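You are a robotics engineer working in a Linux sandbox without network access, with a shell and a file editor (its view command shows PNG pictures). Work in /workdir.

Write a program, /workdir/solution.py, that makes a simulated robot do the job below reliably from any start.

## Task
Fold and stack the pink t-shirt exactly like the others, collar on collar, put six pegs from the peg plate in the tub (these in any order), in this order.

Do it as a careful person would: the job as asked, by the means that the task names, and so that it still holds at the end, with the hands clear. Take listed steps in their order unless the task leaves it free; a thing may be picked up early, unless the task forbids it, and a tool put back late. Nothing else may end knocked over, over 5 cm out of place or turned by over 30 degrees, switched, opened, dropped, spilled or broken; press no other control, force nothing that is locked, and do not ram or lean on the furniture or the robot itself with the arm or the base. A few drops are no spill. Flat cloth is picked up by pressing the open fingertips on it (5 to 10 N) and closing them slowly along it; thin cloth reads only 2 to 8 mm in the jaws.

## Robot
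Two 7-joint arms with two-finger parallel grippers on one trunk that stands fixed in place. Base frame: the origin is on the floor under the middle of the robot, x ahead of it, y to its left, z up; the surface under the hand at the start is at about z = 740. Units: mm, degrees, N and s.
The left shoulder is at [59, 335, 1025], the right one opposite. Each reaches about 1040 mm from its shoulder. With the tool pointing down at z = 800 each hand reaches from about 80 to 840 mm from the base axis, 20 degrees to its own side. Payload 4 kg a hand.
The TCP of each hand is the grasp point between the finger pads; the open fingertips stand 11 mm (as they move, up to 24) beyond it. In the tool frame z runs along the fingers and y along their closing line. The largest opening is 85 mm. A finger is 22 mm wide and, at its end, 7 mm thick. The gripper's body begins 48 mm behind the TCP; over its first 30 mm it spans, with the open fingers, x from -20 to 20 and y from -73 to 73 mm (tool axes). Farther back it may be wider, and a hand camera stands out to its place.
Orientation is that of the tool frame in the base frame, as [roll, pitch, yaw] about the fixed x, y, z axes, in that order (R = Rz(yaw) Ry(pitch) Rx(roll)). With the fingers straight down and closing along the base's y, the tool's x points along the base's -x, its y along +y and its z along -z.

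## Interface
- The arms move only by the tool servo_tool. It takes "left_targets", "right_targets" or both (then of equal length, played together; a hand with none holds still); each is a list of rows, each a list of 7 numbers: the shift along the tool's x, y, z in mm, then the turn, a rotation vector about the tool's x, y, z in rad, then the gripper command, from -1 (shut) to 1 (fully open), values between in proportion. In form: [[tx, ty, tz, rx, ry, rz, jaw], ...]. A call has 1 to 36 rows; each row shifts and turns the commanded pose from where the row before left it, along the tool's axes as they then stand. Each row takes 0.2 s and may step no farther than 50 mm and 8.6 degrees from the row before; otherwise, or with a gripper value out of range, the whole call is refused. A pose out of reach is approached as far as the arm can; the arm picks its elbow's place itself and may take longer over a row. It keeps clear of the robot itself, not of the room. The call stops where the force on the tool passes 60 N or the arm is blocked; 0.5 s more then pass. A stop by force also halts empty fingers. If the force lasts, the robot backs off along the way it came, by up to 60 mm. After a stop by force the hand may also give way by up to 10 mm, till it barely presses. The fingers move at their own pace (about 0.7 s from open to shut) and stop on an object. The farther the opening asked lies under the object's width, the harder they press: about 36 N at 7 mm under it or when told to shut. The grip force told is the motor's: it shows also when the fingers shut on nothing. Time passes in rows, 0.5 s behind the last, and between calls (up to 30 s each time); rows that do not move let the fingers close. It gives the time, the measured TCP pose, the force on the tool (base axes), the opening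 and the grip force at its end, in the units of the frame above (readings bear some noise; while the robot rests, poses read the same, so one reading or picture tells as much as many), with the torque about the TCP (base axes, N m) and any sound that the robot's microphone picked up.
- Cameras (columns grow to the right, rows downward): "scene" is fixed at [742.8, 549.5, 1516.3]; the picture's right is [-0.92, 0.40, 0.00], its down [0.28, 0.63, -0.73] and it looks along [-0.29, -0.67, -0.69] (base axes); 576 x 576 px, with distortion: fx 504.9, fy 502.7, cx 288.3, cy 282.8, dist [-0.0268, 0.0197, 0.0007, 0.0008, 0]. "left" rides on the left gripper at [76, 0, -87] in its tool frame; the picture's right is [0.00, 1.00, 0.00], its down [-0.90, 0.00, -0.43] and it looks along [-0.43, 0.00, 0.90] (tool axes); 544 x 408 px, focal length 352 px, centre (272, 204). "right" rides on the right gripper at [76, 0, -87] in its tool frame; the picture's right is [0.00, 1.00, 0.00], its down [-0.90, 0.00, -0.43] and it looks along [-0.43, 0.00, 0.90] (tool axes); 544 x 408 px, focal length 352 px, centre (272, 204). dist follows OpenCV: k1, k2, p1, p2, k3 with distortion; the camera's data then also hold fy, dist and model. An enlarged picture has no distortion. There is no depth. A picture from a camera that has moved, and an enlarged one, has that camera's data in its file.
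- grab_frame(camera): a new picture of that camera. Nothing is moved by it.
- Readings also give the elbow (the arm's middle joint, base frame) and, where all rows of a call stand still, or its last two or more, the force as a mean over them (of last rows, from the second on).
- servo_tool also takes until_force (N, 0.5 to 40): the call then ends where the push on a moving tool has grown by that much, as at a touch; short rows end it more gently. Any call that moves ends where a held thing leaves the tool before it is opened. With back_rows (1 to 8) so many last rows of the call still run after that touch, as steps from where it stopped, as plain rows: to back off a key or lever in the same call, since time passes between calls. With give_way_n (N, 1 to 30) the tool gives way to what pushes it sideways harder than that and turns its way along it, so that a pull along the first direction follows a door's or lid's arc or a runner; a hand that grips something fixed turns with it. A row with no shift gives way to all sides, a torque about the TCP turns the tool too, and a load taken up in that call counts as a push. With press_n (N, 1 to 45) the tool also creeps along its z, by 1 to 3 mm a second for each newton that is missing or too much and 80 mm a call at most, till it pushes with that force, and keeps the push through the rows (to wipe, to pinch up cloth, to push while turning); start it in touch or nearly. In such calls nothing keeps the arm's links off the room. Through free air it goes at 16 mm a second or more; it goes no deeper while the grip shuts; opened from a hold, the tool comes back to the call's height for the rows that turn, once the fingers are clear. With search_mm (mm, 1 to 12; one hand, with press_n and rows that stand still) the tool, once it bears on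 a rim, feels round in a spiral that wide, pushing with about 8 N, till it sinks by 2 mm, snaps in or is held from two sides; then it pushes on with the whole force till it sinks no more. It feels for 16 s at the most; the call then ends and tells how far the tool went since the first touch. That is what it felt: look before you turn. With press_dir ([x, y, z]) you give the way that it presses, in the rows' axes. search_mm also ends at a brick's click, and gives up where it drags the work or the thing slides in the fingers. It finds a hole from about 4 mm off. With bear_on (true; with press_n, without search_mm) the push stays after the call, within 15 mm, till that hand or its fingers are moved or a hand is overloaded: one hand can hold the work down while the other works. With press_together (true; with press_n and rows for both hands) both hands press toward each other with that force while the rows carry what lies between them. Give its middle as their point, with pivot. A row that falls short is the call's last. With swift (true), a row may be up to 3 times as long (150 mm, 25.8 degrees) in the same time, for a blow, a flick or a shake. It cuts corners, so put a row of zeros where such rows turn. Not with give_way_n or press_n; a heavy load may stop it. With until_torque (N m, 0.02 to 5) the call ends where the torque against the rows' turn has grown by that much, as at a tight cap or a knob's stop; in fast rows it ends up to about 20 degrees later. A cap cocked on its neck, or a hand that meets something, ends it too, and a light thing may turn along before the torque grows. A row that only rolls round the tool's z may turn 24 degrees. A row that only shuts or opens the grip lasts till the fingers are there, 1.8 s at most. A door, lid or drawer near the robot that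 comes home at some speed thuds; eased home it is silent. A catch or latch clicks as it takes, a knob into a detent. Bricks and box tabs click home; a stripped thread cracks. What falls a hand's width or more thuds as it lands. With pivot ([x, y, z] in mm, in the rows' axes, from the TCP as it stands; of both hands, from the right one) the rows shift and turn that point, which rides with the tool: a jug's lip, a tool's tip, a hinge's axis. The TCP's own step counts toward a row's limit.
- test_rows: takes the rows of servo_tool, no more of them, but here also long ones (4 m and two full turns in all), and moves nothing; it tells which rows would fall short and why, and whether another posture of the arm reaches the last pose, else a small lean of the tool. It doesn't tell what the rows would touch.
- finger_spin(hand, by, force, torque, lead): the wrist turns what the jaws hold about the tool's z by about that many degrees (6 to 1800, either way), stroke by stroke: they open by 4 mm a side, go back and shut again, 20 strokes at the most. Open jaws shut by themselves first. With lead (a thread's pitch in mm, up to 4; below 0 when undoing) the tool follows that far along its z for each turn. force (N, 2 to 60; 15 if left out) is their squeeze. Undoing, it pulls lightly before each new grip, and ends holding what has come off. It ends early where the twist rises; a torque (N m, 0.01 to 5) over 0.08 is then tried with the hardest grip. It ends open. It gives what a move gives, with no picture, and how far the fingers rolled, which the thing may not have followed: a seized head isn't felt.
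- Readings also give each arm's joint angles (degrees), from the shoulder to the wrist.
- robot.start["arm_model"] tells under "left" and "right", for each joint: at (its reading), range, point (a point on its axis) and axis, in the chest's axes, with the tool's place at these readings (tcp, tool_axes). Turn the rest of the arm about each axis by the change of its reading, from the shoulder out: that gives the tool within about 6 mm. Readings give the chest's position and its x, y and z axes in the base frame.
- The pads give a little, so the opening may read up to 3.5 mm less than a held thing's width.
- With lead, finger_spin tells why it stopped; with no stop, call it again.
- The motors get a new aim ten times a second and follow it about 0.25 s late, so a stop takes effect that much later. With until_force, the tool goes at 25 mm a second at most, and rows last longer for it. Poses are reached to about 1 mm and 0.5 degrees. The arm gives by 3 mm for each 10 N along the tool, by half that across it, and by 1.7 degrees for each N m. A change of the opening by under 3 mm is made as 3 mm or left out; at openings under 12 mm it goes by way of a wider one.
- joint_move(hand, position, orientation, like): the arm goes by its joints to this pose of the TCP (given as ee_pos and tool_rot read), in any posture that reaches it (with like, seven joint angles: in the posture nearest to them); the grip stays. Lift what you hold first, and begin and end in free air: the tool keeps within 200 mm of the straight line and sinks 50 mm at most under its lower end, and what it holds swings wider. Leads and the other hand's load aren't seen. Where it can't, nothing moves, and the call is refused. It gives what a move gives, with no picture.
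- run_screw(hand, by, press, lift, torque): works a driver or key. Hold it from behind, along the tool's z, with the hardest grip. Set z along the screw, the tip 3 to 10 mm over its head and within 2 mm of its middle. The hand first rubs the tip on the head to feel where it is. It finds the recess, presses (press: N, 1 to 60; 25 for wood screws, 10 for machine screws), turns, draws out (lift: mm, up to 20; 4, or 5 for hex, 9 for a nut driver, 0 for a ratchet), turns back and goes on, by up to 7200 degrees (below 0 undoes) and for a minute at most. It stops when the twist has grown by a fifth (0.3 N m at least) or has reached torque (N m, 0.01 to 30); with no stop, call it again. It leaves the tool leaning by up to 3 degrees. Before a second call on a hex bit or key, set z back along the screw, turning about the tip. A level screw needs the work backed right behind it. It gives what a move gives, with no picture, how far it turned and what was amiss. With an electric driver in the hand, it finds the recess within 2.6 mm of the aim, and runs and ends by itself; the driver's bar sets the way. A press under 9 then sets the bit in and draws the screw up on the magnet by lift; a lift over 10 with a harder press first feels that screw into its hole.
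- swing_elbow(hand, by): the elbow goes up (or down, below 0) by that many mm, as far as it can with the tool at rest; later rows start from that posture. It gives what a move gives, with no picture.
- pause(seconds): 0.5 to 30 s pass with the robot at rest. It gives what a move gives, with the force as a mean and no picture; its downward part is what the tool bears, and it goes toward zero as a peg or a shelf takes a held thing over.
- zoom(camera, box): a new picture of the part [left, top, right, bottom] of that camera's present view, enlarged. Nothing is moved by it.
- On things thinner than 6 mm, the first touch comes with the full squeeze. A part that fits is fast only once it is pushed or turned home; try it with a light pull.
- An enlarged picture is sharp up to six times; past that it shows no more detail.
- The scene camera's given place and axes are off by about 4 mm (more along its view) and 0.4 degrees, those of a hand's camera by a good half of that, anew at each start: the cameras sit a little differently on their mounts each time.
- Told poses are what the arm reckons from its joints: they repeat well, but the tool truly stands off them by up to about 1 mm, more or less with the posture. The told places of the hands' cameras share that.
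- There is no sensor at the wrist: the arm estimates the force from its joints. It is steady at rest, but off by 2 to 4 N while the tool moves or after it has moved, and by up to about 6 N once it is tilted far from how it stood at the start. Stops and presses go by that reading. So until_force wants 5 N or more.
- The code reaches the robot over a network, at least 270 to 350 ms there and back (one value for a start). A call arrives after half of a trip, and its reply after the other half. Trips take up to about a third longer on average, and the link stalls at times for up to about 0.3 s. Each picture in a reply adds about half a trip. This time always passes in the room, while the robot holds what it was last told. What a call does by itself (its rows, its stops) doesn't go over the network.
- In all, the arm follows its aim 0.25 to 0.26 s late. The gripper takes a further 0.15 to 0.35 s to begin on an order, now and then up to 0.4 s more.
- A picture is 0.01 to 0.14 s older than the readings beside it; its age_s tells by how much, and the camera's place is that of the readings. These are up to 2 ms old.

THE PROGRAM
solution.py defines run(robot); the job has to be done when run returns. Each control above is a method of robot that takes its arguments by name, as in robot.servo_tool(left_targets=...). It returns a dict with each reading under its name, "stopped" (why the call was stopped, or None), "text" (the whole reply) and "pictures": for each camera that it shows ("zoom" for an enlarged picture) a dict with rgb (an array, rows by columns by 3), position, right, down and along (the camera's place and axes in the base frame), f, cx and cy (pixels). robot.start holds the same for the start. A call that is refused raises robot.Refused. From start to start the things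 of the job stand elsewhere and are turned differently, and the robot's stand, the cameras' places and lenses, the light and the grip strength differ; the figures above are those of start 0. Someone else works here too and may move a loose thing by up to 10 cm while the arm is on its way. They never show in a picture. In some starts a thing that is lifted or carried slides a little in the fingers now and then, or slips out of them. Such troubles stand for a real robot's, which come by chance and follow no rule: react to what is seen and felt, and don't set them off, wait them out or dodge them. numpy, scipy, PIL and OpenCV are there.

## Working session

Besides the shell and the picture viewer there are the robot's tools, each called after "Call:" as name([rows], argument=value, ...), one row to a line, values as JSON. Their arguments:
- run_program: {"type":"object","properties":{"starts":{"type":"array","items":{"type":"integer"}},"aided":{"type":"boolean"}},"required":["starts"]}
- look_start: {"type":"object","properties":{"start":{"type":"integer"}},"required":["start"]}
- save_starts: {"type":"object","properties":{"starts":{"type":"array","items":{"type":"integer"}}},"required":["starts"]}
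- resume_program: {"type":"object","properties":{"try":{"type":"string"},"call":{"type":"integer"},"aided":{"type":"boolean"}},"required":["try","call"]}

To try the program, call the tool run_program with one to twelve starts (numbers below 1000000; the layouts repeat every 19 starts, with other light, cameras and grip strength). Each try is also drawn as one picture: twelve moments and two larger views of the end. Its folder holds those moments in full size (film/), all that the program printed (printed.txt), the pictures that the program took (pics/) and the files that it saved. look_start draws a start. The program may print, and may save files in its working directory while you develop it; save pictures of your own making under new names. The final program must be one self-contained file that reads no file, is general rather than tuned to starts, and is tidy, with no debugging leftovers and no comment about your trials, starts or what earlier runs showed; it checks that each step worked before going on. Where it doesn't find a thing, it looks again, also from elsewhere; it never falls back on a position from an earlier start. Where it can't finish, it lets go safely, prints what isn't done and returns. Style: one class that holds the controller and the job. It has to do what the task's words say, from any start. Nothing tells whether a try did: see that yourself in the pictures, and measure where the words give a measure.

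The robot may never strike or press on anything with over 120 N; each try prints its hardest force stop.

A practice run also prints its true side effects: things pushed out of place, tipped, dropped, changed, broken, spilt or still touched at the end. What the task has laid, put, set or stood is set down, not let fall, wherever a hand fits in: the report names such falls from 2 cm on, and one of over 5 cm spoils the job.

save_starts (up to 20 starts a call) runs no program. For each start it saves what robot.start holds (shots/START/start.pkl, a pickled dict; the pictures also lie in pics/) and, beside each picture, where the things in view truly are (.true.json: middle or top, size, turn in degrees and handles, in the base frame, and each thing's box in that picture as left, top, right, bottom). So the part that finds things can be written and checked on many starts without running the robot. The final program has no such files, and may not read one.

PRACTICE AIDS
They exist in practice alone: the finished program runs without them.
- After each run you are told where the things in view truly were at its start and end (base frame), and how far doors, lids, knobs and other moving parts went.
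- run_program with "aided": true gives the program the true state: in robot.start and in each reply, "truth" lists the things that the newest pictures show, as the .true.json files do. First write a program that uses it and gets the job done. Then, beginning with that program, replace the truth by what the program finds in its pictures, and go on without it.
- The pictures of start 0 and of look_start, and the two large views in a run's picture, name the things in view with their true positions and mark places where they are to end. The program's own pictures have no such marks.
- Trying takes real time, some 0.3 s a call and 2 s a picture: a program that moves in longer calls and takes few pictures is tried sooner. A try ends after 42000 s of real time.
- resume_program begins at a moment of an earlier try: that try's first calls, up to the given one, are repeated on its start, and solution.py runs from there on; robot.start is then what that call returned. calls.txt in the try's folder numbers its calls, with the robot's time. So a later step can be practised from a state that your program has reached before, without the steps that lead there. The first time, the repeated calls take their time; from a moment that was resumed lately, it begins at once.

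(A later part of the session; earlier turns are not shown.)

View /workdir/tmp/v.png

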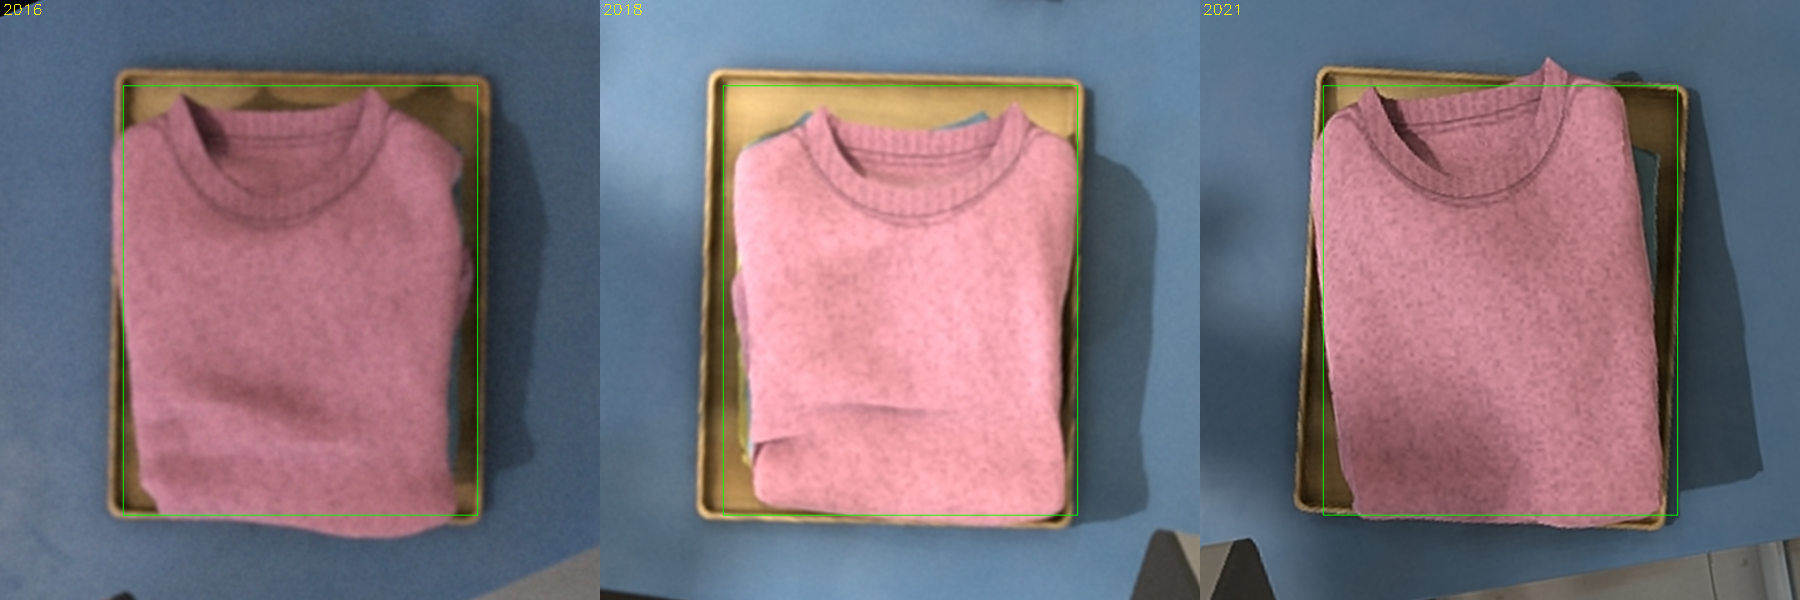

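View /workdir/tmp/tubs.png

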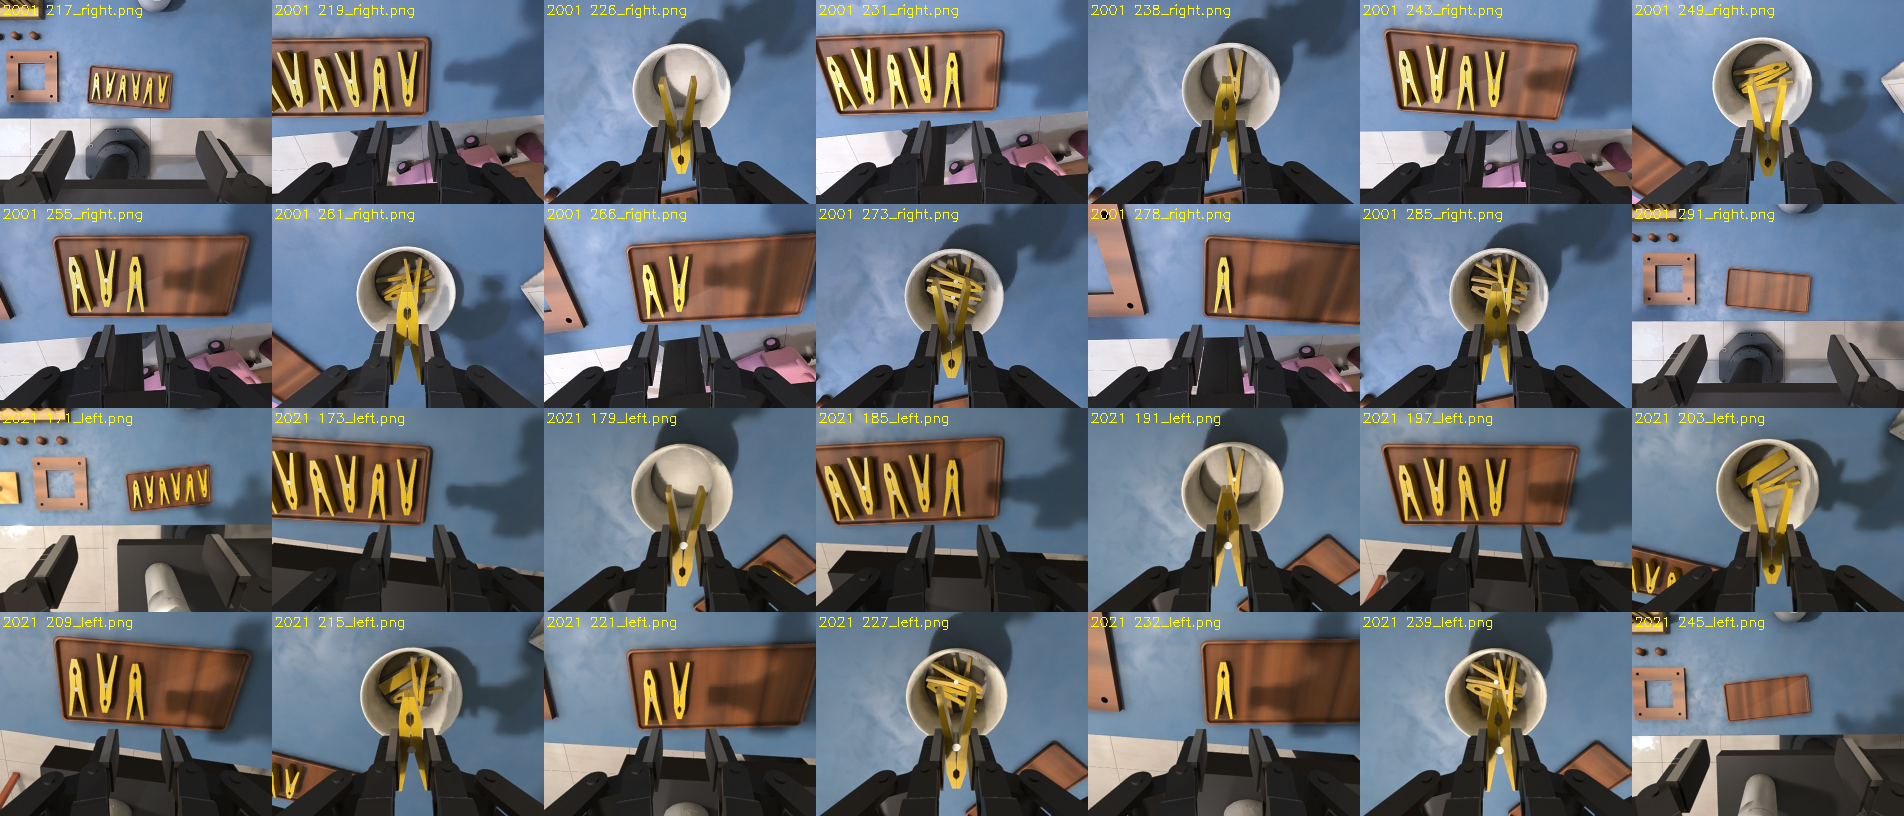

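```bash
cd /workdir && sed -n 1,110p solution.py
```

```text
"""Folds the pink t-shirt, stacks it on the pile of folded shirts, then puts the six pegs in the tub.

The shirt is drawn out of its heap, spread by its sleeves, turned over by its hem so that it lies
flat on its front, folded in from both sides, folded in half, and laid on the pile collar up.
For that last step the pile's tray is slid within reach of both hands, and afterwards put back.
Lengths are in mm and angles in degrees, in the robot's base frame.
"""
import re
from contextlib import suppress
from itertools import chain, product

import cv2
import numpy as np
from scipy import ndimage
from scipy.optimize import least_squares
from scipy.spatial import cKDTree
from scipy.spatial.transform import Rotation

# The robot.
HANDS = ("left", "right")
SIDE, OTHER = {"left": 1, "right": -1}, {"left": "right", "right": "left"}
SHOULDER = {"left": np.array([59.0, 335.0, 1025.0]), "right": np.array([59.0, -335.0, 1025.0])}
UPPER_ARM, FOREARM, WRIST_TO_TCP, TCP_TO_TIP = 421.0, 314.0, 310.0, 24.2
# The bulk of a hand as balls (x, y, z, radius) in the tool frame.
HAND_BALLS = np.array([(80, 0, -90, 28), (0, 0, -80, 42), (0, 0, -180, 50), (0, 0, -310, 60),
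                       (0, 42, -45, 24), (0, -42, -45, 24)])
PINCH_REACH = 970.0  # how far from its shoulder a hand can pinch cloth on the table
EMPTY = 1.2  # shut jaws that read less than this hold nothing

# Heights and sizes of the things. Their places are taken from pictures.
TABLE = 740.0
HEAP_TOP = TABLE + 111
PILE_TOP, PILE_WIDTH, PILE_LENGTH = TABLE + 46, 189.0, 229.0
TRAY_HALF = np.array([112.5, 135.0])
TUB_FLOOR, TUB_RIM, TUB_RADIUS = TABLE + 4, TABLE + 75, 58.0
PEGS, PEG_FOOT, PEG_HEIGHT = 6, TABLE + 4, 16.0
PEG_GRIP, PEG_HELD = 11.0, 13.5  # the opening asked for a peg, and the least that is read with one in the jaws

# Half the outline of the flat shirt: u across from its middle, v down from the collar.
HALF_SHIRT = np.array([(0, 13), (51, 0), (62, 13), (135, 44), (247, 114), (198, 195), (162, 185), (162, 437), (0, 437)], float)
SHIRT_LENGTH, SHIRT_WIDTH, SLEEVE_REACH = 437.0, 324.0, 240.0

# The folds.
CREASE = 88.0  # how far from the shirt's middle its sides are folded in
SLEEVE_PULL = 22.0  # how far a sleeve is drawn toward the collar, which keeps the side seam taut
HEM_STOP = 88.0  # how far short of the collar's edge the hands lay the hem
HEM_DRIFT = 4.0  # how far the laid hem settles toward the side that was folded last
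COLLAR_DRIFT = 3.0  # how far to that side the collar comes down on the pile
FOLD_GAIN = 13.0  # how far the fold moves on over the pile as the hands let go of it
PACKET_LENGTH = 222.0  # a shirt folded to this length comes to lie just as long as the pile
# How far a neat shirt may be off the pile's edges, its collar off the middle, and anything stick out of it.
EDGE_LIMIT, COLLAR_LIMIT, TAB_LIMIT = 25.0, 25.0, 15.0

# Directions in which the left and the right hand seek corners of the outline: out to their own side, and toward the robot.
NEAR_CORNERS, SIDE_TIPS, SLEEVE_TIPS, FAR_CORNERS = ([way, way] for way in ((1, 0.55), (1, 0.2), (1, -0.2), (0.6, -1)))
CROSSED_CORNERS = [[(0.2, -1), (1, 0.55)], [(1, 0.55), (0.2, -1)]]

# Ways of two hands that lay hanging cloth: v, height, and how far the fingers lean toward the cloth.
SLEEVE_LAY = [(110, 420, 30), (45, 385, 45), (85, 305, 45), (240, 135, 25), (385, 40, 0), (415, 14, 0)]
SHORT_LAY = SLEEVE_LAY[:4] + [(320, 40, 0), (345, 14, 0)]  # keeps a bunched shirt well back from the table's edge
HEM_LAY = [(-15, 470, 30), (-15, 428, 45), (15, 408, 45), (28, 355, 45), (196, 156, 25), (378, 36, 0), (416, 8, 0)]
STACK_LAY = [(250, 190, 0), (195, 172, 0), (100, 105, 17), (40, 52, 31), (0, 14, 35)]

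# The grid on which the table is mapped.
MAP_ORIGIN, MAP_CELL, MAP_SHAPE = np.array([60.0, -1500.0]), 4.0, (290, 750)


class Mishap(Exception):
    """A step did not come out as it should."""


class Miss(Mishap):
    """A grip failed before anything was moved, so the step can simply be tried again."""


class Undone(Mishap):
    """The folding has gone wrong, so the shirt has to be spread again."""


# ---------------------------------------------------------------- plane geometry

def unit(degrees):
    return np.stack([np.cos(np.radians(degrees)), np.sin(np.radians(degrees))], -1)


def bearing(vector):
    return float(np.degrees(np.arctan2(vector[1], vector[0])))


def wrap(degrees, period=360.0):
    return (degrees + period / 2) % period - period / 2


def norm(vectors):
    return np.linalg.norm(vectors, axis=-1)


def place(frame, points):
    """A frame is (x, y, bearing of v); its points are (u, v), with u a quarter turn clockwise from v."""
    points = np.asarray(points, float)
    return frame[..., :2] + points[..., :1] * unit(frame[..., 2] - 90) + points[..., 1:] * unit(frame[..., 2])


def local(frame, points):
    """The inverse of `place`."""
    return (np.asarray(points, float) - frame[:2]) @ unit(frame[2] - np.array([90, 0])).T


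def heading(frame, way):
    return bearing(place(frame, way) - frame[:2])
```

```bash
cd /workdir && sed -n 935,1250p solution.py
```

```text
        return (side * outline[level, 0]).max() if level.any() else 0.0

    def side_corner(self, side, down, among):
        return corner(self.ring, unit(heading(self.frame, (side, down))), among(local(self.frame, self.ring)[:, 1]))

    def carry_over(self, side, target, height, turn, lean):
        """Turns the held part of one side over onto the shirt's back and lets go."""
        hand, over = self.folder, unit(heading(self.frame, (-side, 0)))
        self.move({hand: self.arc(hand, np.r_[place(self.frame, target), TABLE + height], turn, -lean * over, 0.36)}, 35)
        self.let_go({hand: over}, 28)
        self.track(lambda u, v: side * u < 55)

    def fold_hem_corner(self, side, crease):
        tip, inward = self.side_corner(side, 0.7, lambda v: v > 300)
        self.pinch({self.folder: (tip + 16 * inward, bearing(inward), -70 * side)})
        u, v = local(self.frame, self.tip(self.folder)[:2])
        self.carry_over(side, (side * (2 * crease - 4) - u, v - 5), 16, -70 * side, 35)
        if self.edge(side, 420) > crease + 40:
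            raise Miss("a corner of the hem did not stay folded")

    def fold_sleeve(self, side, crease, reach):
        """Takes the sleeve by its tip, or lower down if something tall stands there.

        `reach` tells how far out the tip would lie if the sleeve were smoothed."""
        tip, *lower = (local(self.frame, self.side_corner(side, 0, lambda v: (top < v) & (v < 260))[0]) for top in (0, 110, 145))

        def grip(at):
            return place(self.frame, at + (-13 * side, 4)), heading(self.frame, (-side, 0.1)), 0

        def cost(at):
            return self.touch_poses(self.folder, *grip(at), slack=60)[1][0] + 0.6 * norm(at - tip)

        self.pinch({self.folder: grip(min([tip, *lower], key=cost))}, slack=60)
        u, v = local(self.frame, self.tip(self.folder)[:2])
        self.carry_over(side, (side * (2 * crease - reach) + tip[0] - u, v - SLEEVE_PULL), 18 if side > 0 else 26, 0, 45)
        if max(self.edge(side, v) for v in range(60, 260, 25)) > crease + 45:
            raise Miss("a sleeve did not stay folded")

    def fold_sides(self):
        """Folds each side in, the hem first. The second crease makes up half of what the first is off."""
        crease = CREASE
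        for side, climb in ((1, 0), (-1, 8)):
            reach = 0.3 * SLEEVE_REACH + 0.7 * max(self.edge(side, v) for v in range(60, 200, 25)) + climb
            with suppress(Miss):  # a corner that flops back is drawn over by the sleeve, and checked again then
                self.retry(lambda: self.fold_hem_corner(side, crease), self.see_shirt)
            self.retry(lambda: self.fold_sleeve(side, crease, reach), self.see_shirt)
            if max(self.edge(side, v) for v in (370, 400, 420)) > crease + 25:
                self.retry(lambda: self.fold_hem_corner(side, crease), self.see_shirt)
            crease += np.clip(0.5 * (crease + 2 - np.mean([self.edge(side, v) for v in (80, 150, 220)])), -8, 8)

    def pinch_end(self, frame, turns, **options):
        """Takes the end of the shirt that a frame's v points to by its two corners. Gives the places held."""
        outline = local(frame, self.ring)
        end = outline[outline[:, 1] > outline[:, 1].max() - 45, 0]
        leftward, grips = np.sign(unit(frame[2] - 90)[1]), {}
        for hand in HANDS:
            u = (end.max() + end.min()) / 2 + leftward * SIDE[hand] * max(np.ptp(end) / 2 - 24, 57)
            v = outline[np.abs(outline[:, 0] - np.clip(u, end.min(), end.max())) < 12, 1].max()
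            grips[hand] = (place(frame, (u, v - 16)), frame[2] + 180, turns[hand])
        self.pinch(grips, slack=10, **options)
        return np.array([local(frame, self.tip(hand)[:2]) for hand in HANDS])

    def fold_in_half(self):
        """Brings the hem up to the collar with both hands, or as near to it as each can reach."""
        up = -unit(self.frame[2])
        held = self.pinch_end(self.frame, dict.fromkeys(HANDS, 0), bias=0.5)
        centre = np.mean([self.edge(1, v) - self.edge(-1, v) for v in (70, 100, 130)]) / 2 + HEM_DRIFT
        routes = {}
        for hand, (u, v) in zip(HANDS, held - (held[:, 0].mean() - centre, 0)):
            stop, lean = HEM_STOP + np.clip(SHIRT_LENGTH - 28 - v, -10, 30), self.aim[hand][4:6] + 25 * up
            for short in range(0, 50, 7):
                end = np.r_[place(self.frame, (u, stop + short)), TABLE + 24]
                if norm(self.pose(hand, end, lean=lean)[4:6]) < 72:
                    break
            routes[hand] = self.arc(hand, end, 0, lean, 0.36, 8)
        self.move(routes, 35)
        self.let_go(dict.fromkeys(HANDS, up), 34, (13, 2))

    def see_packet(self):
        """The frame of the folded shirt (its middle, with v toward the fold) and its width and length."""
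        self.see_shirt()
        centre, _, _, along = box(self.ring)
        packet = np.r_[centre, self.frame[2] + wrap(along - self.frame[2], 90)]
        size = np.ptp(local(packet, self.ring), axis=0)
        if not (np.abs(size - (PILE_WIDTH, PILE_LENGTH) + 2) < 28).all():
            raise Undone("the folded shirt has not the size of the others")
        if abs(local(packet, self.frame[:2])[0]) > COLLAR_LIMIT:
            raise Undone("the collar is not in the middle of the folded shirt")
        return packet, size

    def fold(self):
        try:
            self.fold_sides()
            self.retry(self.fold_in_half, self.see_shirt)
        except Mishap as mishap:
            self.release()
            raise Undone(mishap) from mishap

    # ------------------------------------------------------------ stacking

    def plan_tray(self, packet, size):
        """The tray's way to where both hands can lay the shirt on it: it slides, turns on the spot and slides on."""
        home = self.tray
        overhang = (self.cells[..., 0] > max(self.front - 130, 140)) & (self.cells[..., 0] < self.front + 30)
        free = self.table | overhang | (np.abs(local(home, self.cells)) < TRAY_HALF + 22).all(-1)
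        taken = (np.abs(local(packet, self.cells) - (0, 5)) < size / 2 + (0, 5)).all(-1)  # the fingers need room at the fold
        room = clearance(ndimage.binary_closing(free, iterations=4) & ~taken)
        spots = self.cells[::3, ::3][room[::3, ::3] > 90]
        spots = spots[local(packet, spots)[:, 0] < 120]
        parts = np.linspace(0, 1, 11)[1:, None, None]

        def crowding(frames):
            rims = place(frames[..., None, :], TRAY[::5])
            gap, jut = self.lookup(room, rims).min(-1), self.front - rims[..., 0].min(-1)
            return 4 * np.maximum(20 - gap, 0) + 0.7 * np.maximum(jut - 15, 0) + 5 * np.maximum(self.front + 55 - frames[..., 0], 0)

        def stretch(frames, hand, u):
            wrists = place(frames, (u, TRAY_HALF[1] + 60))
            reach, to_wall = norm(wrists - SHOULDER[hand][:2]), wrists[..., 1] - self.wall
            return np.maximum(285 - reach, 0) + 0.4 * np.maximum(reach - 700, 0) + 3 * np.maximum(90 - to_wall, 0)

        options = []
        for yaw in (-190, -180, -170, -160):
            ends = np.c_[spots, np.full(len(spots), yaw)]
            cost = crowding(ends) + 0.02 * norm(spots - home[:2]) + 0.4 * abs(yaw + 175)
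            for hand, (v, most) in product(HANDS, ((148, 970), (-92, 920))):
                tips = place(ends, (SIDE[hand] * 66, v))
                reach = norm(tips - SHOULDER[hand][:2])
                cost += sum(weight * np.maximum(reach - most - over, 0) for over, weight in ((-120, 0.15), (0, 1), (25, 10)))
                cost += 0.5 * np.maximum(240 - tips[:, 0], 0)
            for hand, u in product(HANDS, (-78, 78)):
                whole = [0, 0, 360 * (hand == "left")]
                total = cost + stretch(ends, hand, u)
                way = [home, np.c_[spots, np.full(len(spots), home[2])], ends + whole, ends[np.argmin(total)] + whole]
                legs = [(a + parts * (b - a), norm((b - a)[:, :2])) for a, b in zip(way, way[1:])]
                detour = sum((crowding(frames) + stretch(frames, hand, u)).max(0) + 0.02 * length for frames, length in legs)
                best = np.argmin(detour)
                options.append((total.min() + detour[best], [way[1][best], way[2][best], way[3]]))
        return min(options, key=lambda option: option[0])[1]

    @staticmethod
    def rim_poses(trays, grip, gap, inside):
        """Poses astride the rim at the tray's collar end, the inner finger so far inside it."""
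        u, twist, *lean = grip
        height = max(0.5 - (gap + 7) * np.sin(np.radians(lean[1])), 3) + max(11 * np.sin(np.radians(abs(lean[0]))), 1.5)
        points = np.c_[place(trays, (u, TRAY_HALF[1] - inside)), np.full(len(trays), TABLE + height)]
        inner = (0, -np.sin(np.radians(twist)) * gap / 2, finger_length(gap))
        return poses_at(points, trays[:, 2] + twist, place(trays * [0, 0, 1], lean), gap, [inner])

    def tray_grip(self, way):
        """The tray's frames along a way, and the hand and the grip that take it along with the least effort."""
        trays = [self.tray]
        for goal in way:
            change = goal - trays[-1]
            trays.extend(np.linspace(trays[-1], goal, 2 + int(max(norm(change[:2]) / 40, abs(change[2]) / 7)))[1:])
        trays = np.array(trays)

        def effort(hand, *grip):
            poses = self.rim_poses(trays, grip, 4, 4)
            twist = np.abs(poses[:, 3] - [outward(hand, pose) for pose in poses]).max()
            wall = np.maximum(self.wall + 75 - (poses[:, 1] - WRIST_TO_TCP * tool_axes(poses)[:, 1, 2]), 0)
            u, _, sideways, inward = grip
            over_pile = max(inward - 4 + np.sign(u) * sideways / 3, 0) if inward > 4 else 0
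            return (3 * (strain(hand, poses) + wall).max() + 0.5 * abs(sideways) + 2 * (inward + 12) + 20 * over_pile
                    + 0.1 * twist + 5 * max(twist - 135, 0))

        grips = product(HANDS, (-78, 78), (-270, -90, 90, 270), range(-48, 49, 12), (-12, -4, 4, 8, 12))
        cost, hand, *grip = min((effort(*grip), *grip) for grip in grips)
        return cost, trays, hand, grip

    def move_tray(self, way, look):
        """Takes the tray through the frames of `way`: in one grip if a hand can, else in a new one for each leg."""
        for leg in [way] if self.tray_grip(way)[0] < 70 else [[goal] for goal in way]:
            for near in (8, 22, 26, 30, 40):
                misses = [norm((goal - self.tray) * (1, 1, 2)) for goal in leg]
                if misses[-1] < near:
                    break
                try:
                    self.slide_tray(leg[np.argmin(misses):])
                except Mishap:
                    self.release()
                look()
            else:
                raise Mishap("the tray would not move")

    def slide_tray(self, way):
        """Takes the tray by its rim and slides it through the frames of `way`."""
        _, trays, hand, grip = self.tray_grip(way)
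        astride, held = self.rim_poses(trays[:1], grip, 26, 12)[0], self.rim_poses(trays, grip, 4, 4)
        held[:, 6] = 0
        self.alone(hand, self.raised(hand, astride, 160), astride)
        self.move({hand: [self.raised(hand, astride, 75), shifted(astride, (0, 0, 20))]})
        if not self.move({hand: astride}, 8, until_force=10) and self.aim[hand][2] > astride[2] + 3:
            self.move({hand: self.raised(hand, astride, 120)})
            raise Miss("the fingers did not get round the tray's rim")
        self.move({hand: [(astride + held[0]) / 2, held[0], held[0], held[0]]})
        self.confirm_grip([hand])
        try:
            self.move({hand: list(held[1:])}, 25, resumes=0)
        finally:  # if the rim slips out on the way, the tray stays about where the hand stopped
            self.follow_tray(trays[np.argmin(norm(held[:, :4] - self.aim[hand][:4]))])
        astride = self.rim_poses(trays[-1:], grip, 20, 8)[0]
        self.move({hand: [astride, astride, (shifted(astride, (0, 0, 25)), 15), self.raised(hand, astride, 110)]})

    def follow_tray(self, tray):
        self.pile = np.r_[place(tray, local(self.tray, self.pile[:2])), self.pile[2] + tray[2] - self.tray[2]]
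        self.tray = tray

    def transfer(self, packet, size):
        """Lifts the folded shirt by its fold and draws it over the collar end of the pile, which turns it face up."""
        turn = wrap(self.pile[2] - packet[2])
        twists = {hand: turn - outward(hand, self.pile) + outward(hand, packet) for hand in HANDS}
        self.tip_room = np.minimum(self.tip_room, (np.abs(local(self.tray, self.cells)) - TRAY_HALF).max(-1) + 6)
        held = self.pinch_end(packet, twists, opening=46, bias=0, deepest=6, centred=True)  # farther in, the lower layer is missed
        outline, line = local(packet, self.ring), held[:, 1].mean()
        shoulders = outline[outline[:, 1] < 0, 0]
        offsets = dict(zip(HANDS, held - ((shoulders.min() + shoulders.max()) / 4, line)))
        pinched = dict(self.aim)
        start = np.r_[place(packet, (0, line)), packet[2]]
        length = PILE_LENGTH + 1.5 * (size[1] - PACKET_LENGTH)  # a loose fold pulls out as it hangs
        end = np.r_[place(self.pile, (0, FOLD_GAIN + size[1] / 2 - line - length / 2)), packet[2] + turn]
        # The hanging collar comes down to one side if it is off the middle or the fold is askew, so the lay starts to the other.
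        stray = 0.7 * local(packet, fit_collar(self.ring, self.frame))[0] - (held[0, 1] - held[1, 1]) - COLLAR_DRIFT
        aside = -np.clip(stray, -16, 16)

        def holding(hand, frame, z, trail):
            """The pose at a station: the frame between the hands, its height, and how far the fingers trail.

            The hand that grips nearer to the fold stands higher while the shirt hangs, and farther on once it lies."""
            u, nearer = offsets[hand]
            ahead, above = nearer * unit(90 - 90 * trail / STACK_LAY[-1][2])
            lean = place(frame * [0, 0, 1], local(start * [0, 0, 1], pinched[hand][4:6]) + (0, trail))
            az = pinched[hand][3] + frame[2] - start[2]
            pose = self.pose(hand, np.r_[place(frame, (u, -ahead)), z + above], az, 0, lean, shun=[90 * SIDE[hand]])
            return shifted(pose, (0, 0, 11 * abs(tool_axes(pose)[2, 0])))

        def carry(stations):
            return {hand: [holding(hand, *station) for station in stations] for hand in HANDS}

        def along(frame, v):
            return np.r_[place(frame, (aside * np.clip(v / 150, 0, 1), v)), frame[2]]

        lift = [(along(start, -25), TABLE + 80, 0), (along(start, -90), TABLE + 230, 0)]
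        across = np.linspace(along(start, -60), along(end, STACK_LAY[0][0]), 7)
        self.move(carry(lift), 40)
        if len(self.holders()) < 2:
            raise Undone("the folded shirt slipped out of a hand")
        self.move(carry([(frame, PILE_TOP + 245, 0) for frame in across]), 40)
        self.move(carry([(along(end, v), PILE_TOP + height, trail) for v, height, trail in STACK_LAY]), 30)
        self.leave_stack()

    def leave_stack(self):
        self.let_go({hand: unit(heading(self.pile, (0.3 * SIDE[hand], -1))) for hand in HANDS}, 24, (8, 22))

    def draw_onto_pile(self):
        """If the shirt came to lie short of the pile's far edge, draws it there by its fold."""
        far = self.pile + (0, 0, 180)
        if self.ring is None or not 20 < PILE_LENGTH / 2 - local(far, self.ring)[:, 1].max() < 120:
            return
        held = self.pinch_end(far, dict.fromkeys(HANDS, 0), opening=46, bias=0, level=PILE_TOP)
        routes = {}
        for hand, u in zip(HANDS, held[:, 0] - held[:, 0].mean()):
            end = np.r_[place(far, (u, PILE_LENGTH / 2 - 16 - FOLD_GAIN)), PILE_TOP + 20]
            routes[hand] = self.arc(hand, end, 0, self.aim[hand][4:6] + 25 * unit(self.pile[2]), 0.4, 4)
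        self.move(routes, 20)
        self.leave_stack()
        self.see_stack()

    def see_stack(self):
        """Looks at the tray once the pink shirt should be on it."""
        for distance in (440, 620):
            point = np.r_[self.pile[:2], PILE_TOP]
            picture = self.view(self.best_hand(point), point, distance)
            self.ring = find_pink(picture, PILE_TOP + 18)
            for centre in [self.tray[:2]] + ([] if self.ring is None else [middle(self.ring)]):
                tray = find_tray(picture, np.r_[centre, self.tray[2]])
                if tray is not None:
                    return self.follow_tray(tray)

    def lay_on_pile(self):
        """Lays the folded shirt on the pile, and looks how it lies then, even if the step broke off."""
        try:
            self.retry(lambda: self.transfer(*self.see_packet()), self.see_pile)
            self.see_stack()
            self.retry(self.draw_onto_pile, self.see_stack)
        except Mishap:
            self.release()
            self.see_stack()

    def lies_neatly(self, slack):
        """Whether the shirt's edges and collar are on those of the pile, with nothing sticking out."""
        if self.ring is None:
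            return False
        outline = local(self.pile, self.ring)
        beyond = np.array([-outline.min(0), outline.max(0)]) - (PILE_WIDTH / 2, PILE_LENGTH / 2)
        if np.abs(beyond).max() > EDGE_LIMIT + slack:
            return False
        collar = fit_collar(self.ring, np.r_[place(self.pile, (0, outline[:, 1].max())), self.pile[2] + 180])
        return abs(local(self.pile, collar)[0]) < COLLAR_LIMIT + slack and tab(outline) < TAB_LIMIT + slack

    def take_off_pile(self):
        """If the shirt lies on the pile, lifts it off and lays it back where it was folded."""
        spots = place(self.pile, list(product(range(-60, 61, 20), range(-80, 81, 20))))
        depths = [-1 if self.ring is None else cv2.pointPolygonTest(self.ring.astype(np.float32), tuple(spot), True) for spot in spots]
        if max(depths) < 10:
            return
        hand, spot = self.folder, spots[np.argmax(depths)]
        self.alone(hand, self.pose(hand, np.r_[spot, PILE_TOP + 200], 0), spot)
        self.pinch({hand: (spot, outward(hand, spot) + 90, 0)}, opening=46, bias=0, level=PILE_TOP)
        self.move({hand: [self.raised(hand, self.aim[hand], 290), self.pose(hand, self.spot(0, 170, 340))]}, 40)
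        self.move({hand: [self.pose(hand, self.spot(0, v, height)) for v, height in ((170, 200), (90, 46))]})
        self.let_go({hand: np.zeros(2)}, opening=70)

    def stack(self, may_undo):
        """The pile stands out of one hand's reach and faces away, so its tray is fetched and put back afterwards."""
        self.see_pile()
```

```bash
cd /workdir && cat tmp/seq.py; ls runs/050_start2018/pics | grep png | tr '\n' ' '; sed -n 55,135p runs/050_start2018/calls.txt | tr '\n' ';'
```

```text
# ortho views of the folding steps of final runs
import sys; sys.path.insert(0,'/workdir'); sys.path.insert(0,'/workdir/tmp')
from collar import *
class H(G):
    def __init__(s,r): G.__init__(s,r); s.seq=[]; s.on=False
    def fold(s): s.on=True; s.seq=[[s.lastpic,s.frame.copy(),[]]]; G.fold(s)
    def track(s,still): G.track(s,still); s.seq.append([s.lastpic,s.frame.copy(),[]])
    def see_packet(s):
        r=G.see_packet(s)
        if s.on: s.seq.append([s.lastpic,s.frame.copy(),[]]); s.on=False
        return r
    def pinch(s,grips,**k):
        G.pinch(s,grips,**k)
        if s.on: s.seq[-1][2]+=[(g[0],s.tip(h),s.aim[h].copy()) for h,g in grips.items()]
    def check_stack(s): s.seq.append([s.lastpic,np.r_[place(s.pile,(0,PILE_LENGTH/2)),s.pile[2]+180],[]]); raise Stop
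if __name__=='__main__':
  rows=[]; n=int(os.environ.get('N',250))
  for st,r in runs(sys.argv[1],sys.argv[2:]):
    j=H(r); j.old=sys.argv[1]<'040'
    try: j.do_shirt()
    except (Stop,Mishap): pass
    T=[]
    for k,(p,fr,pin) in enumerate(j.seq):
        im=ortho(p,fr,n=n,half=270,cv=200)
        for u in (-88,0,88): cv2.line(im,px(fr,place(fr,(u,-20)),n,270),px(fr,place(fr,(u,440)),n,270),(0,160,0),1)
        for a,b,pose in pin:
            cv2.circle(im,px(fr,a,n,270),3,(0,255,0),1); cv2.circle(im,px(fr,b,n,270),2,(0,0,0),-1); cv2.putText(im,'%d %d %d'%tuple(pose[3:6]),(2,n-6),0,.45,(0,255,255),1)
        cv2.putText(im,f'{st} L{int(st)%19}',(2,14),0,.5,(0,255,255),1); T.append(im)
    rows.append(T)
  w=max(map(len,rows)); cv2.imwrite('tmp/v.png',np.vstack([np.hstack(T+[T[0]*0]*(w-len(T))) for T in rows]))
000_left.png 000_right.png 000_scene.png 005_left.png 006_right.png 010_right.png 014_right.png 017_right.png 021_left.png 034_right.png 049_right.png 065_right.png 066_right.png 078_right.png 088_right.png 098_right.png 108_right.png 118_right.png 121_right.png 134_right.png 139_right.png 151_right.png 164_right.png 169_left.png 172_left.png 174_left.png 180_left.png 186_left.png 192_left.png 198_left.png 204_left.png 209_left.png 216_left.png 221_left.png 228_left.png 233_left.png 239_left.png 246_left.png 55 174.5 s grab_frame;56 179.1 s servo_tool;57 182.6 s servo_tool;58 185.8 s servo_tool;59 189.5 s servo_tool;60 192.4 s servo_tool;61 193.7 s servo_tool;62 197.2 s servo_tool;63 197.6 s grab_frame;64 201.8 s servo_tool;65 205.2 s servo_tool;66 208.6 s servo_tool;67 213.2 s servo_tool;68 215.6 s servo_tool;69 216.9 s servo_tool;70 220.8 s servo_tool;71 221.2 s grab_frame;72 224.9 s servo_tool;73 228.3 s servo_tool;74 231.6 s servo_tool;75 235.5 s servo_tool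;76 237.6 s servo_tool;77 238.9 s servo_tool;78 242.4 s servo_tool;79 245.2 s joint_move;80 245.6 s grab_frame;81 252.5 s servo_tool;82 255.9 s servo_tool;83 259.2 s servo_tool;84 263.3 s servo_tool;85 265.4 s servo_tool;86 267.6 s servo_tool;87 272.9 s servo_tool;88 273.5 s grab_frame;89 274.9 s servo_tool;90 278.5 s servo_tool;91 278.9 s grab_frame;92 282.5 s servo_tool;93 287.6 s servo_tool;94 289.4 s servo_tool;95 291.1 s servo_tool;96 293.0 s servo_tool;97 301.2 s servo_tool;98 305.1 s servo_tool;99 308.0 s servo_tool;100 309.3 s servo_tool;101 312.4 s servo_tool;102 312.8 s grab_frame;103 314.3 s servo_tool;104 317.7 s servo_tool;105 325.1 s joint_move;106 325.5 s grab_frame;107 330.1 s servo_tool;108 333.5 s servo_tool;109 342.9 s servo_tool;110 345.4 s servo_tool;111 350.5 s servo_tool;112 354.3 s servo_tool;113 356.4 s servo_tool;114 357.6 s servo_tool;115 362.5 s servo_tool;116 362.9 s grab_frame;117 365.5 s servo_tool;118 369.4 s servo_tool;119 374.3 s joint_move;120 376.0 s servo_tool;121 377.8 s servo_tool;122 379.4 s servo_tool;123 387.6 s servo_tool;124 391.4 s servo_tool;125 394.3 s servo_tool;126 395.4 s servo_tool;127 399.8 s servo_tool;128 400.1 s grab_frame;129 402.0 s servo_tool;130 403.9 s servo_tool;131 408.6 s joint_move;132 409.0 s grab_frame;133 410.5 s servo_tool;134 412.8 s servo_tool;135 413.3 s grab_frame;
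```

```bash
cd /workdir && python3 - <<'E'
import cv2,numpy as np,glob,json
rows=[]
for s in ('2018','2021','2016','2024'):
    fs=[f for f in sorted(glob.glob(f'runs/050_start{s}/pics/*.png')) if 'scene' not in f and 100<int(f.split('/')[-1][:3])<166][-7:]
    ims=[]
    for f in fs:
        im=cv2.resize(cv2.imread(f),(272,204),interpolation=cv2.INTER_AREA); cv2.putText(im,s+' '+f.split('/')[-1],(2,14),0,.45,(0,255,255),1); ims.append(im)
    rows.append(np.hstack(ims+[ims[0]*0]*(7-len(ims))))
cv2.imwrite('tmp/v.png',np.vstack(rows))
E
sed -n 1250,1300p solution.py; sed -n 1365,1400p solution.py; cat tmp/collar.py | head -70; cat tmp/hybrid.py
```

```text
        self.see_pile()
        home, tip_room, way = self.tray, self.tip_room, self.plan_tray(*self.see_packet())
        try:
            self.move_tray(way, self.see_pile)
            self.lay_on_pile()
            if may_undo and not self.lies_neatly(2):
                self.retry(self.take_off_pile, self.see_stack)
                raise Undone("the shirt does not lie neatly on the pile")
        except Mishap:
            self.release()
            self.see_stack()
            raise
        finally:
            self.tip_room = tip_room
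            self.move_tray([way[1], way[0], home] if abs(self.tray[2] - home[2]) > 30 else [home], self.see_stack)
        if not self.lies_neatly(10):
            raise Mishap("the shirt does not lie neatly on the pile")

    def do_shirt(self):
        self.survey()
        self.retry(self.draw_out_heap, self.views.clear)
        self.see_shirt()
        self.lay_anew(self.spread, NEAR_CORNERS)
        for rounds_left in (2, 1, 0):
            try:
                self.flatten()
                self.fold()
                return self.stack(may_undo=rounds_left > 0)
            except Undone:
                if not rounds_left:
                    raise
                self.see_shirt()

    # ------------------------------------------------------------ pegs

    def see_tub(self):
        for _ in range(3):
            point = np.r_[self.search(find_tub, "the tub"), TUB_RIM]
            guess = find_tub(self.view(self.best_hand(point), point, 520))
            if guess is not None:
                return guess
            self.views.clear()
        raise Mishap("the tub was not found")

    @staticmethod
    def loose_pegs(pegs, tub):
        return [peg for peg in pegs if TUB_RADIUS + 8 < norm(peg[:2] - tub) < 520]

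    def peg_pose(self, hand, peg, height, opening):
        out = outward(hand, peg)
        az = out + wrap(peg[2] - out, 180)
        tub, row, count = self.see_tub(), None, 0
        for _ in range(PEGS + 4):
            if row is None:
                row = self.search(lambda picture: self.loose_pegs(find_pegs(picture), tub) or None, "a peg")[0][:2]
            hand, pegs = self.see_pegs(row, tub)
            pegs = [peg for peg in pegs if count < PEGS or norm(peg[:2] - row) < 200]
            if not pegs and count >= PEGS:
                return
            row = np.mean(pegs, 0)[:2] if pegs else None
            self.views.clear()
            with suppress(Miss):
                for peg in pegs:
                    tub = self.put_peg(hand, self.take_peg(hand, peg, tub), tub, count)
                    count += 1
        raise Mishap("some still lie outside the tub")

    # ------------------------------------------------------------ the job

    def run(self):
        """Takes the steps in their order, and stops at one that cannot be finished."""
        steps = {"folding and stacking the pink shirt": self.do_shirt, "putting the pegs in the tub": self.do_pegs}
        for name in list(steps):
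            try:
                steps[name]()
            except Exception as mishap:
                self.release()
                print(f"Not done: {', '.join(steps)} ({mishap})")
                return
            del steps[name]


def run(robot):
    Job(robot).run()
import sys; sys.path.insert(0,'/workdir'); sys.path.insert(0,'/workdir/tmp')
from flat import *
import re
def neck(p,pile,z=804):
    """u of the neckline arc's middle in the pile frame, and v of its bottom"""
    fr=np.r_[place(pile,(0,PILE_LENGTH/2)),pile[2]+180]
    u,v=np.meshgrid(np.arange(-44,45,2.0),np.arange(20,110.)); shade=np.log(p['rgb'][...,1]+4.)
    sh=np.arange(-50,51,1.); arcs=np.array([sample(p,shade,place(fr,np.dstack([u+s,v-.0125*u**2])),z) for s in sh])
    val=np.minimum(ndimage.gaussian_filter(arcs,(0,2.5,2),order=(0,2,0),mode='nearest'),.008).mean(2)
    i,k=np.unravel_index(np.argmax(val[:,15:75]),val[:,15:75].shape); return -sh[i],35+k
class G(Rep):
    def picture(s,hand):
        if sys._getframe(1).f_code.co_name=='flatten' and s.old: return s.lastpic
        s.lastpic=Rep.picture(s,hand); return s.lastpic
    def see_packet(s):
        s.pk=Rep.see_packet(s); s.pring=s.ring; return s.pk
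    def check_stack(s): raise Stop
def report(st,frame,packet,ring,p,pile):
    o=local(frame,ring); sh=o[o[:,1]<110,0]; fo=o[o[:,1]>o[:,1].max()-60,0]
    fl=[o[np.abs(o[:,0]-(fo.max()+fo.min())/2-u)<8,1].max() for u in(-55,55)]
    print(st,'packet-frame %.1f'%wrap(packet[2]-frame[2]),'shoulder mid %.0f fold mid %.0f'%((sh.max()+sh.min())/2,(fo.max()+fo.min())/2),'fold skew %.1f'%np.degrees((fl[0]-fl[1])/110),'neck in packet %.0f'%local(packet,frame[:2])[0],'neck on pile',neck(p,pile))
if __name__=='__main__':
  for run in sys.argv[1:]:
    for st,r in runs(run):
        if os.path.exists(r+'/log.txt'):
            fs=sorted(glob.glob(r+'/p*stack.pkl'))
            if not fs: continue
            D=[pickle.load(open(f,'rb')) for f in fs]
            pk=[d for d in D if 'see_packet' in d['stage']]; ss=[d for d in D if 'see_stack' in d['stage']]
            L=[l for l in open(r+'/log.txt') if l.startswith('> stacked')]
            if not(pk and ss and L): continue
            P=lambda d:{k:(np.array(v) if isinstance(v,list) else v) for k,v in d['pic'].items()}
            ring=find_pink(P(pk[-1]),TABLE+6); fr=pk[-1]['frame']; c,_,_,al=box(ring)
            pile=np.array(re.findall(r'-?[\d.]+',L[0])[:3],float)
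            report(run+'_'+st,fr,np.r_[c,fr[2]+wrap(al-fr[2],90)],ring,P(ss[-1]),pile); continue
        j=G(r); j.old=run<'040'
        try: j.do_shirt()
        except Stop: 
            if hasattr(j,'pk'): report(run+'_'+st,j.frame,j.pk[0],j.pring,j.lastpic,j.pile)
        except Mishap as e: print(st,e)
import sys; sys.path.insert(0,'/workdir')
from devjob import *
import glob
from vis import loadpic
class Hybrid(Dev):
    """replays the recorded pictures up to LAST, then goes on live"""
    live=False
    def __init__(s,robot):
        Dev.__init__(s,robot); s.real=s.now
        s.now=dict(pickle.load(open('/workdir/shots/0/start.pkl','rb')))
        for h in HANDS: s.now[h+'_opening']=4.; s.now[h+'_contact_force']=[0,0,0]
        s.fs=[f for f in sorted(glob.glob(f'/workdir/runs/{TRY}/pics/*.json')) if 'scene' not in f and '/000_' not in f and 'true' not in f and int(os.path.basename(f)[:3])<=LAST]
    def picture(s,hand):
        if s.live: return Dev.picture(s,hand)
        p=loadpic(s.fs.pop(0)[:-5])
        if not s.fs:
            s.live=True; s.now=s.real; s.log('LIVE',{h:s.aim[h]-s.measured(h,s.aim[h][3]) for h in HANDS})
        return {k:(np.array(v) if isinstance(v,list) else v) for k,v in p.items()}
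    def move(s,routes,step=48.,resumes=8,**o):
        if s.live: return Dev.move(s,routes,step,resumes,**o)
        for h,r in routes.items():
            g=r[-1] if isinstance(r,list) else r; s.aim[h]=np.array(g[0] if isinstance(g,tuple) else g)
        return True
    def swing(s,h,p):
        if s.live: return Dev.swing(s,h,p)
        s.aim[h][:6]=p[:6]
    def straighten(s,h):
        if s.live: Dev.straighten(s,h)
run=guard(lambda d:d.do_shirt(),cls=Hybrid)
```

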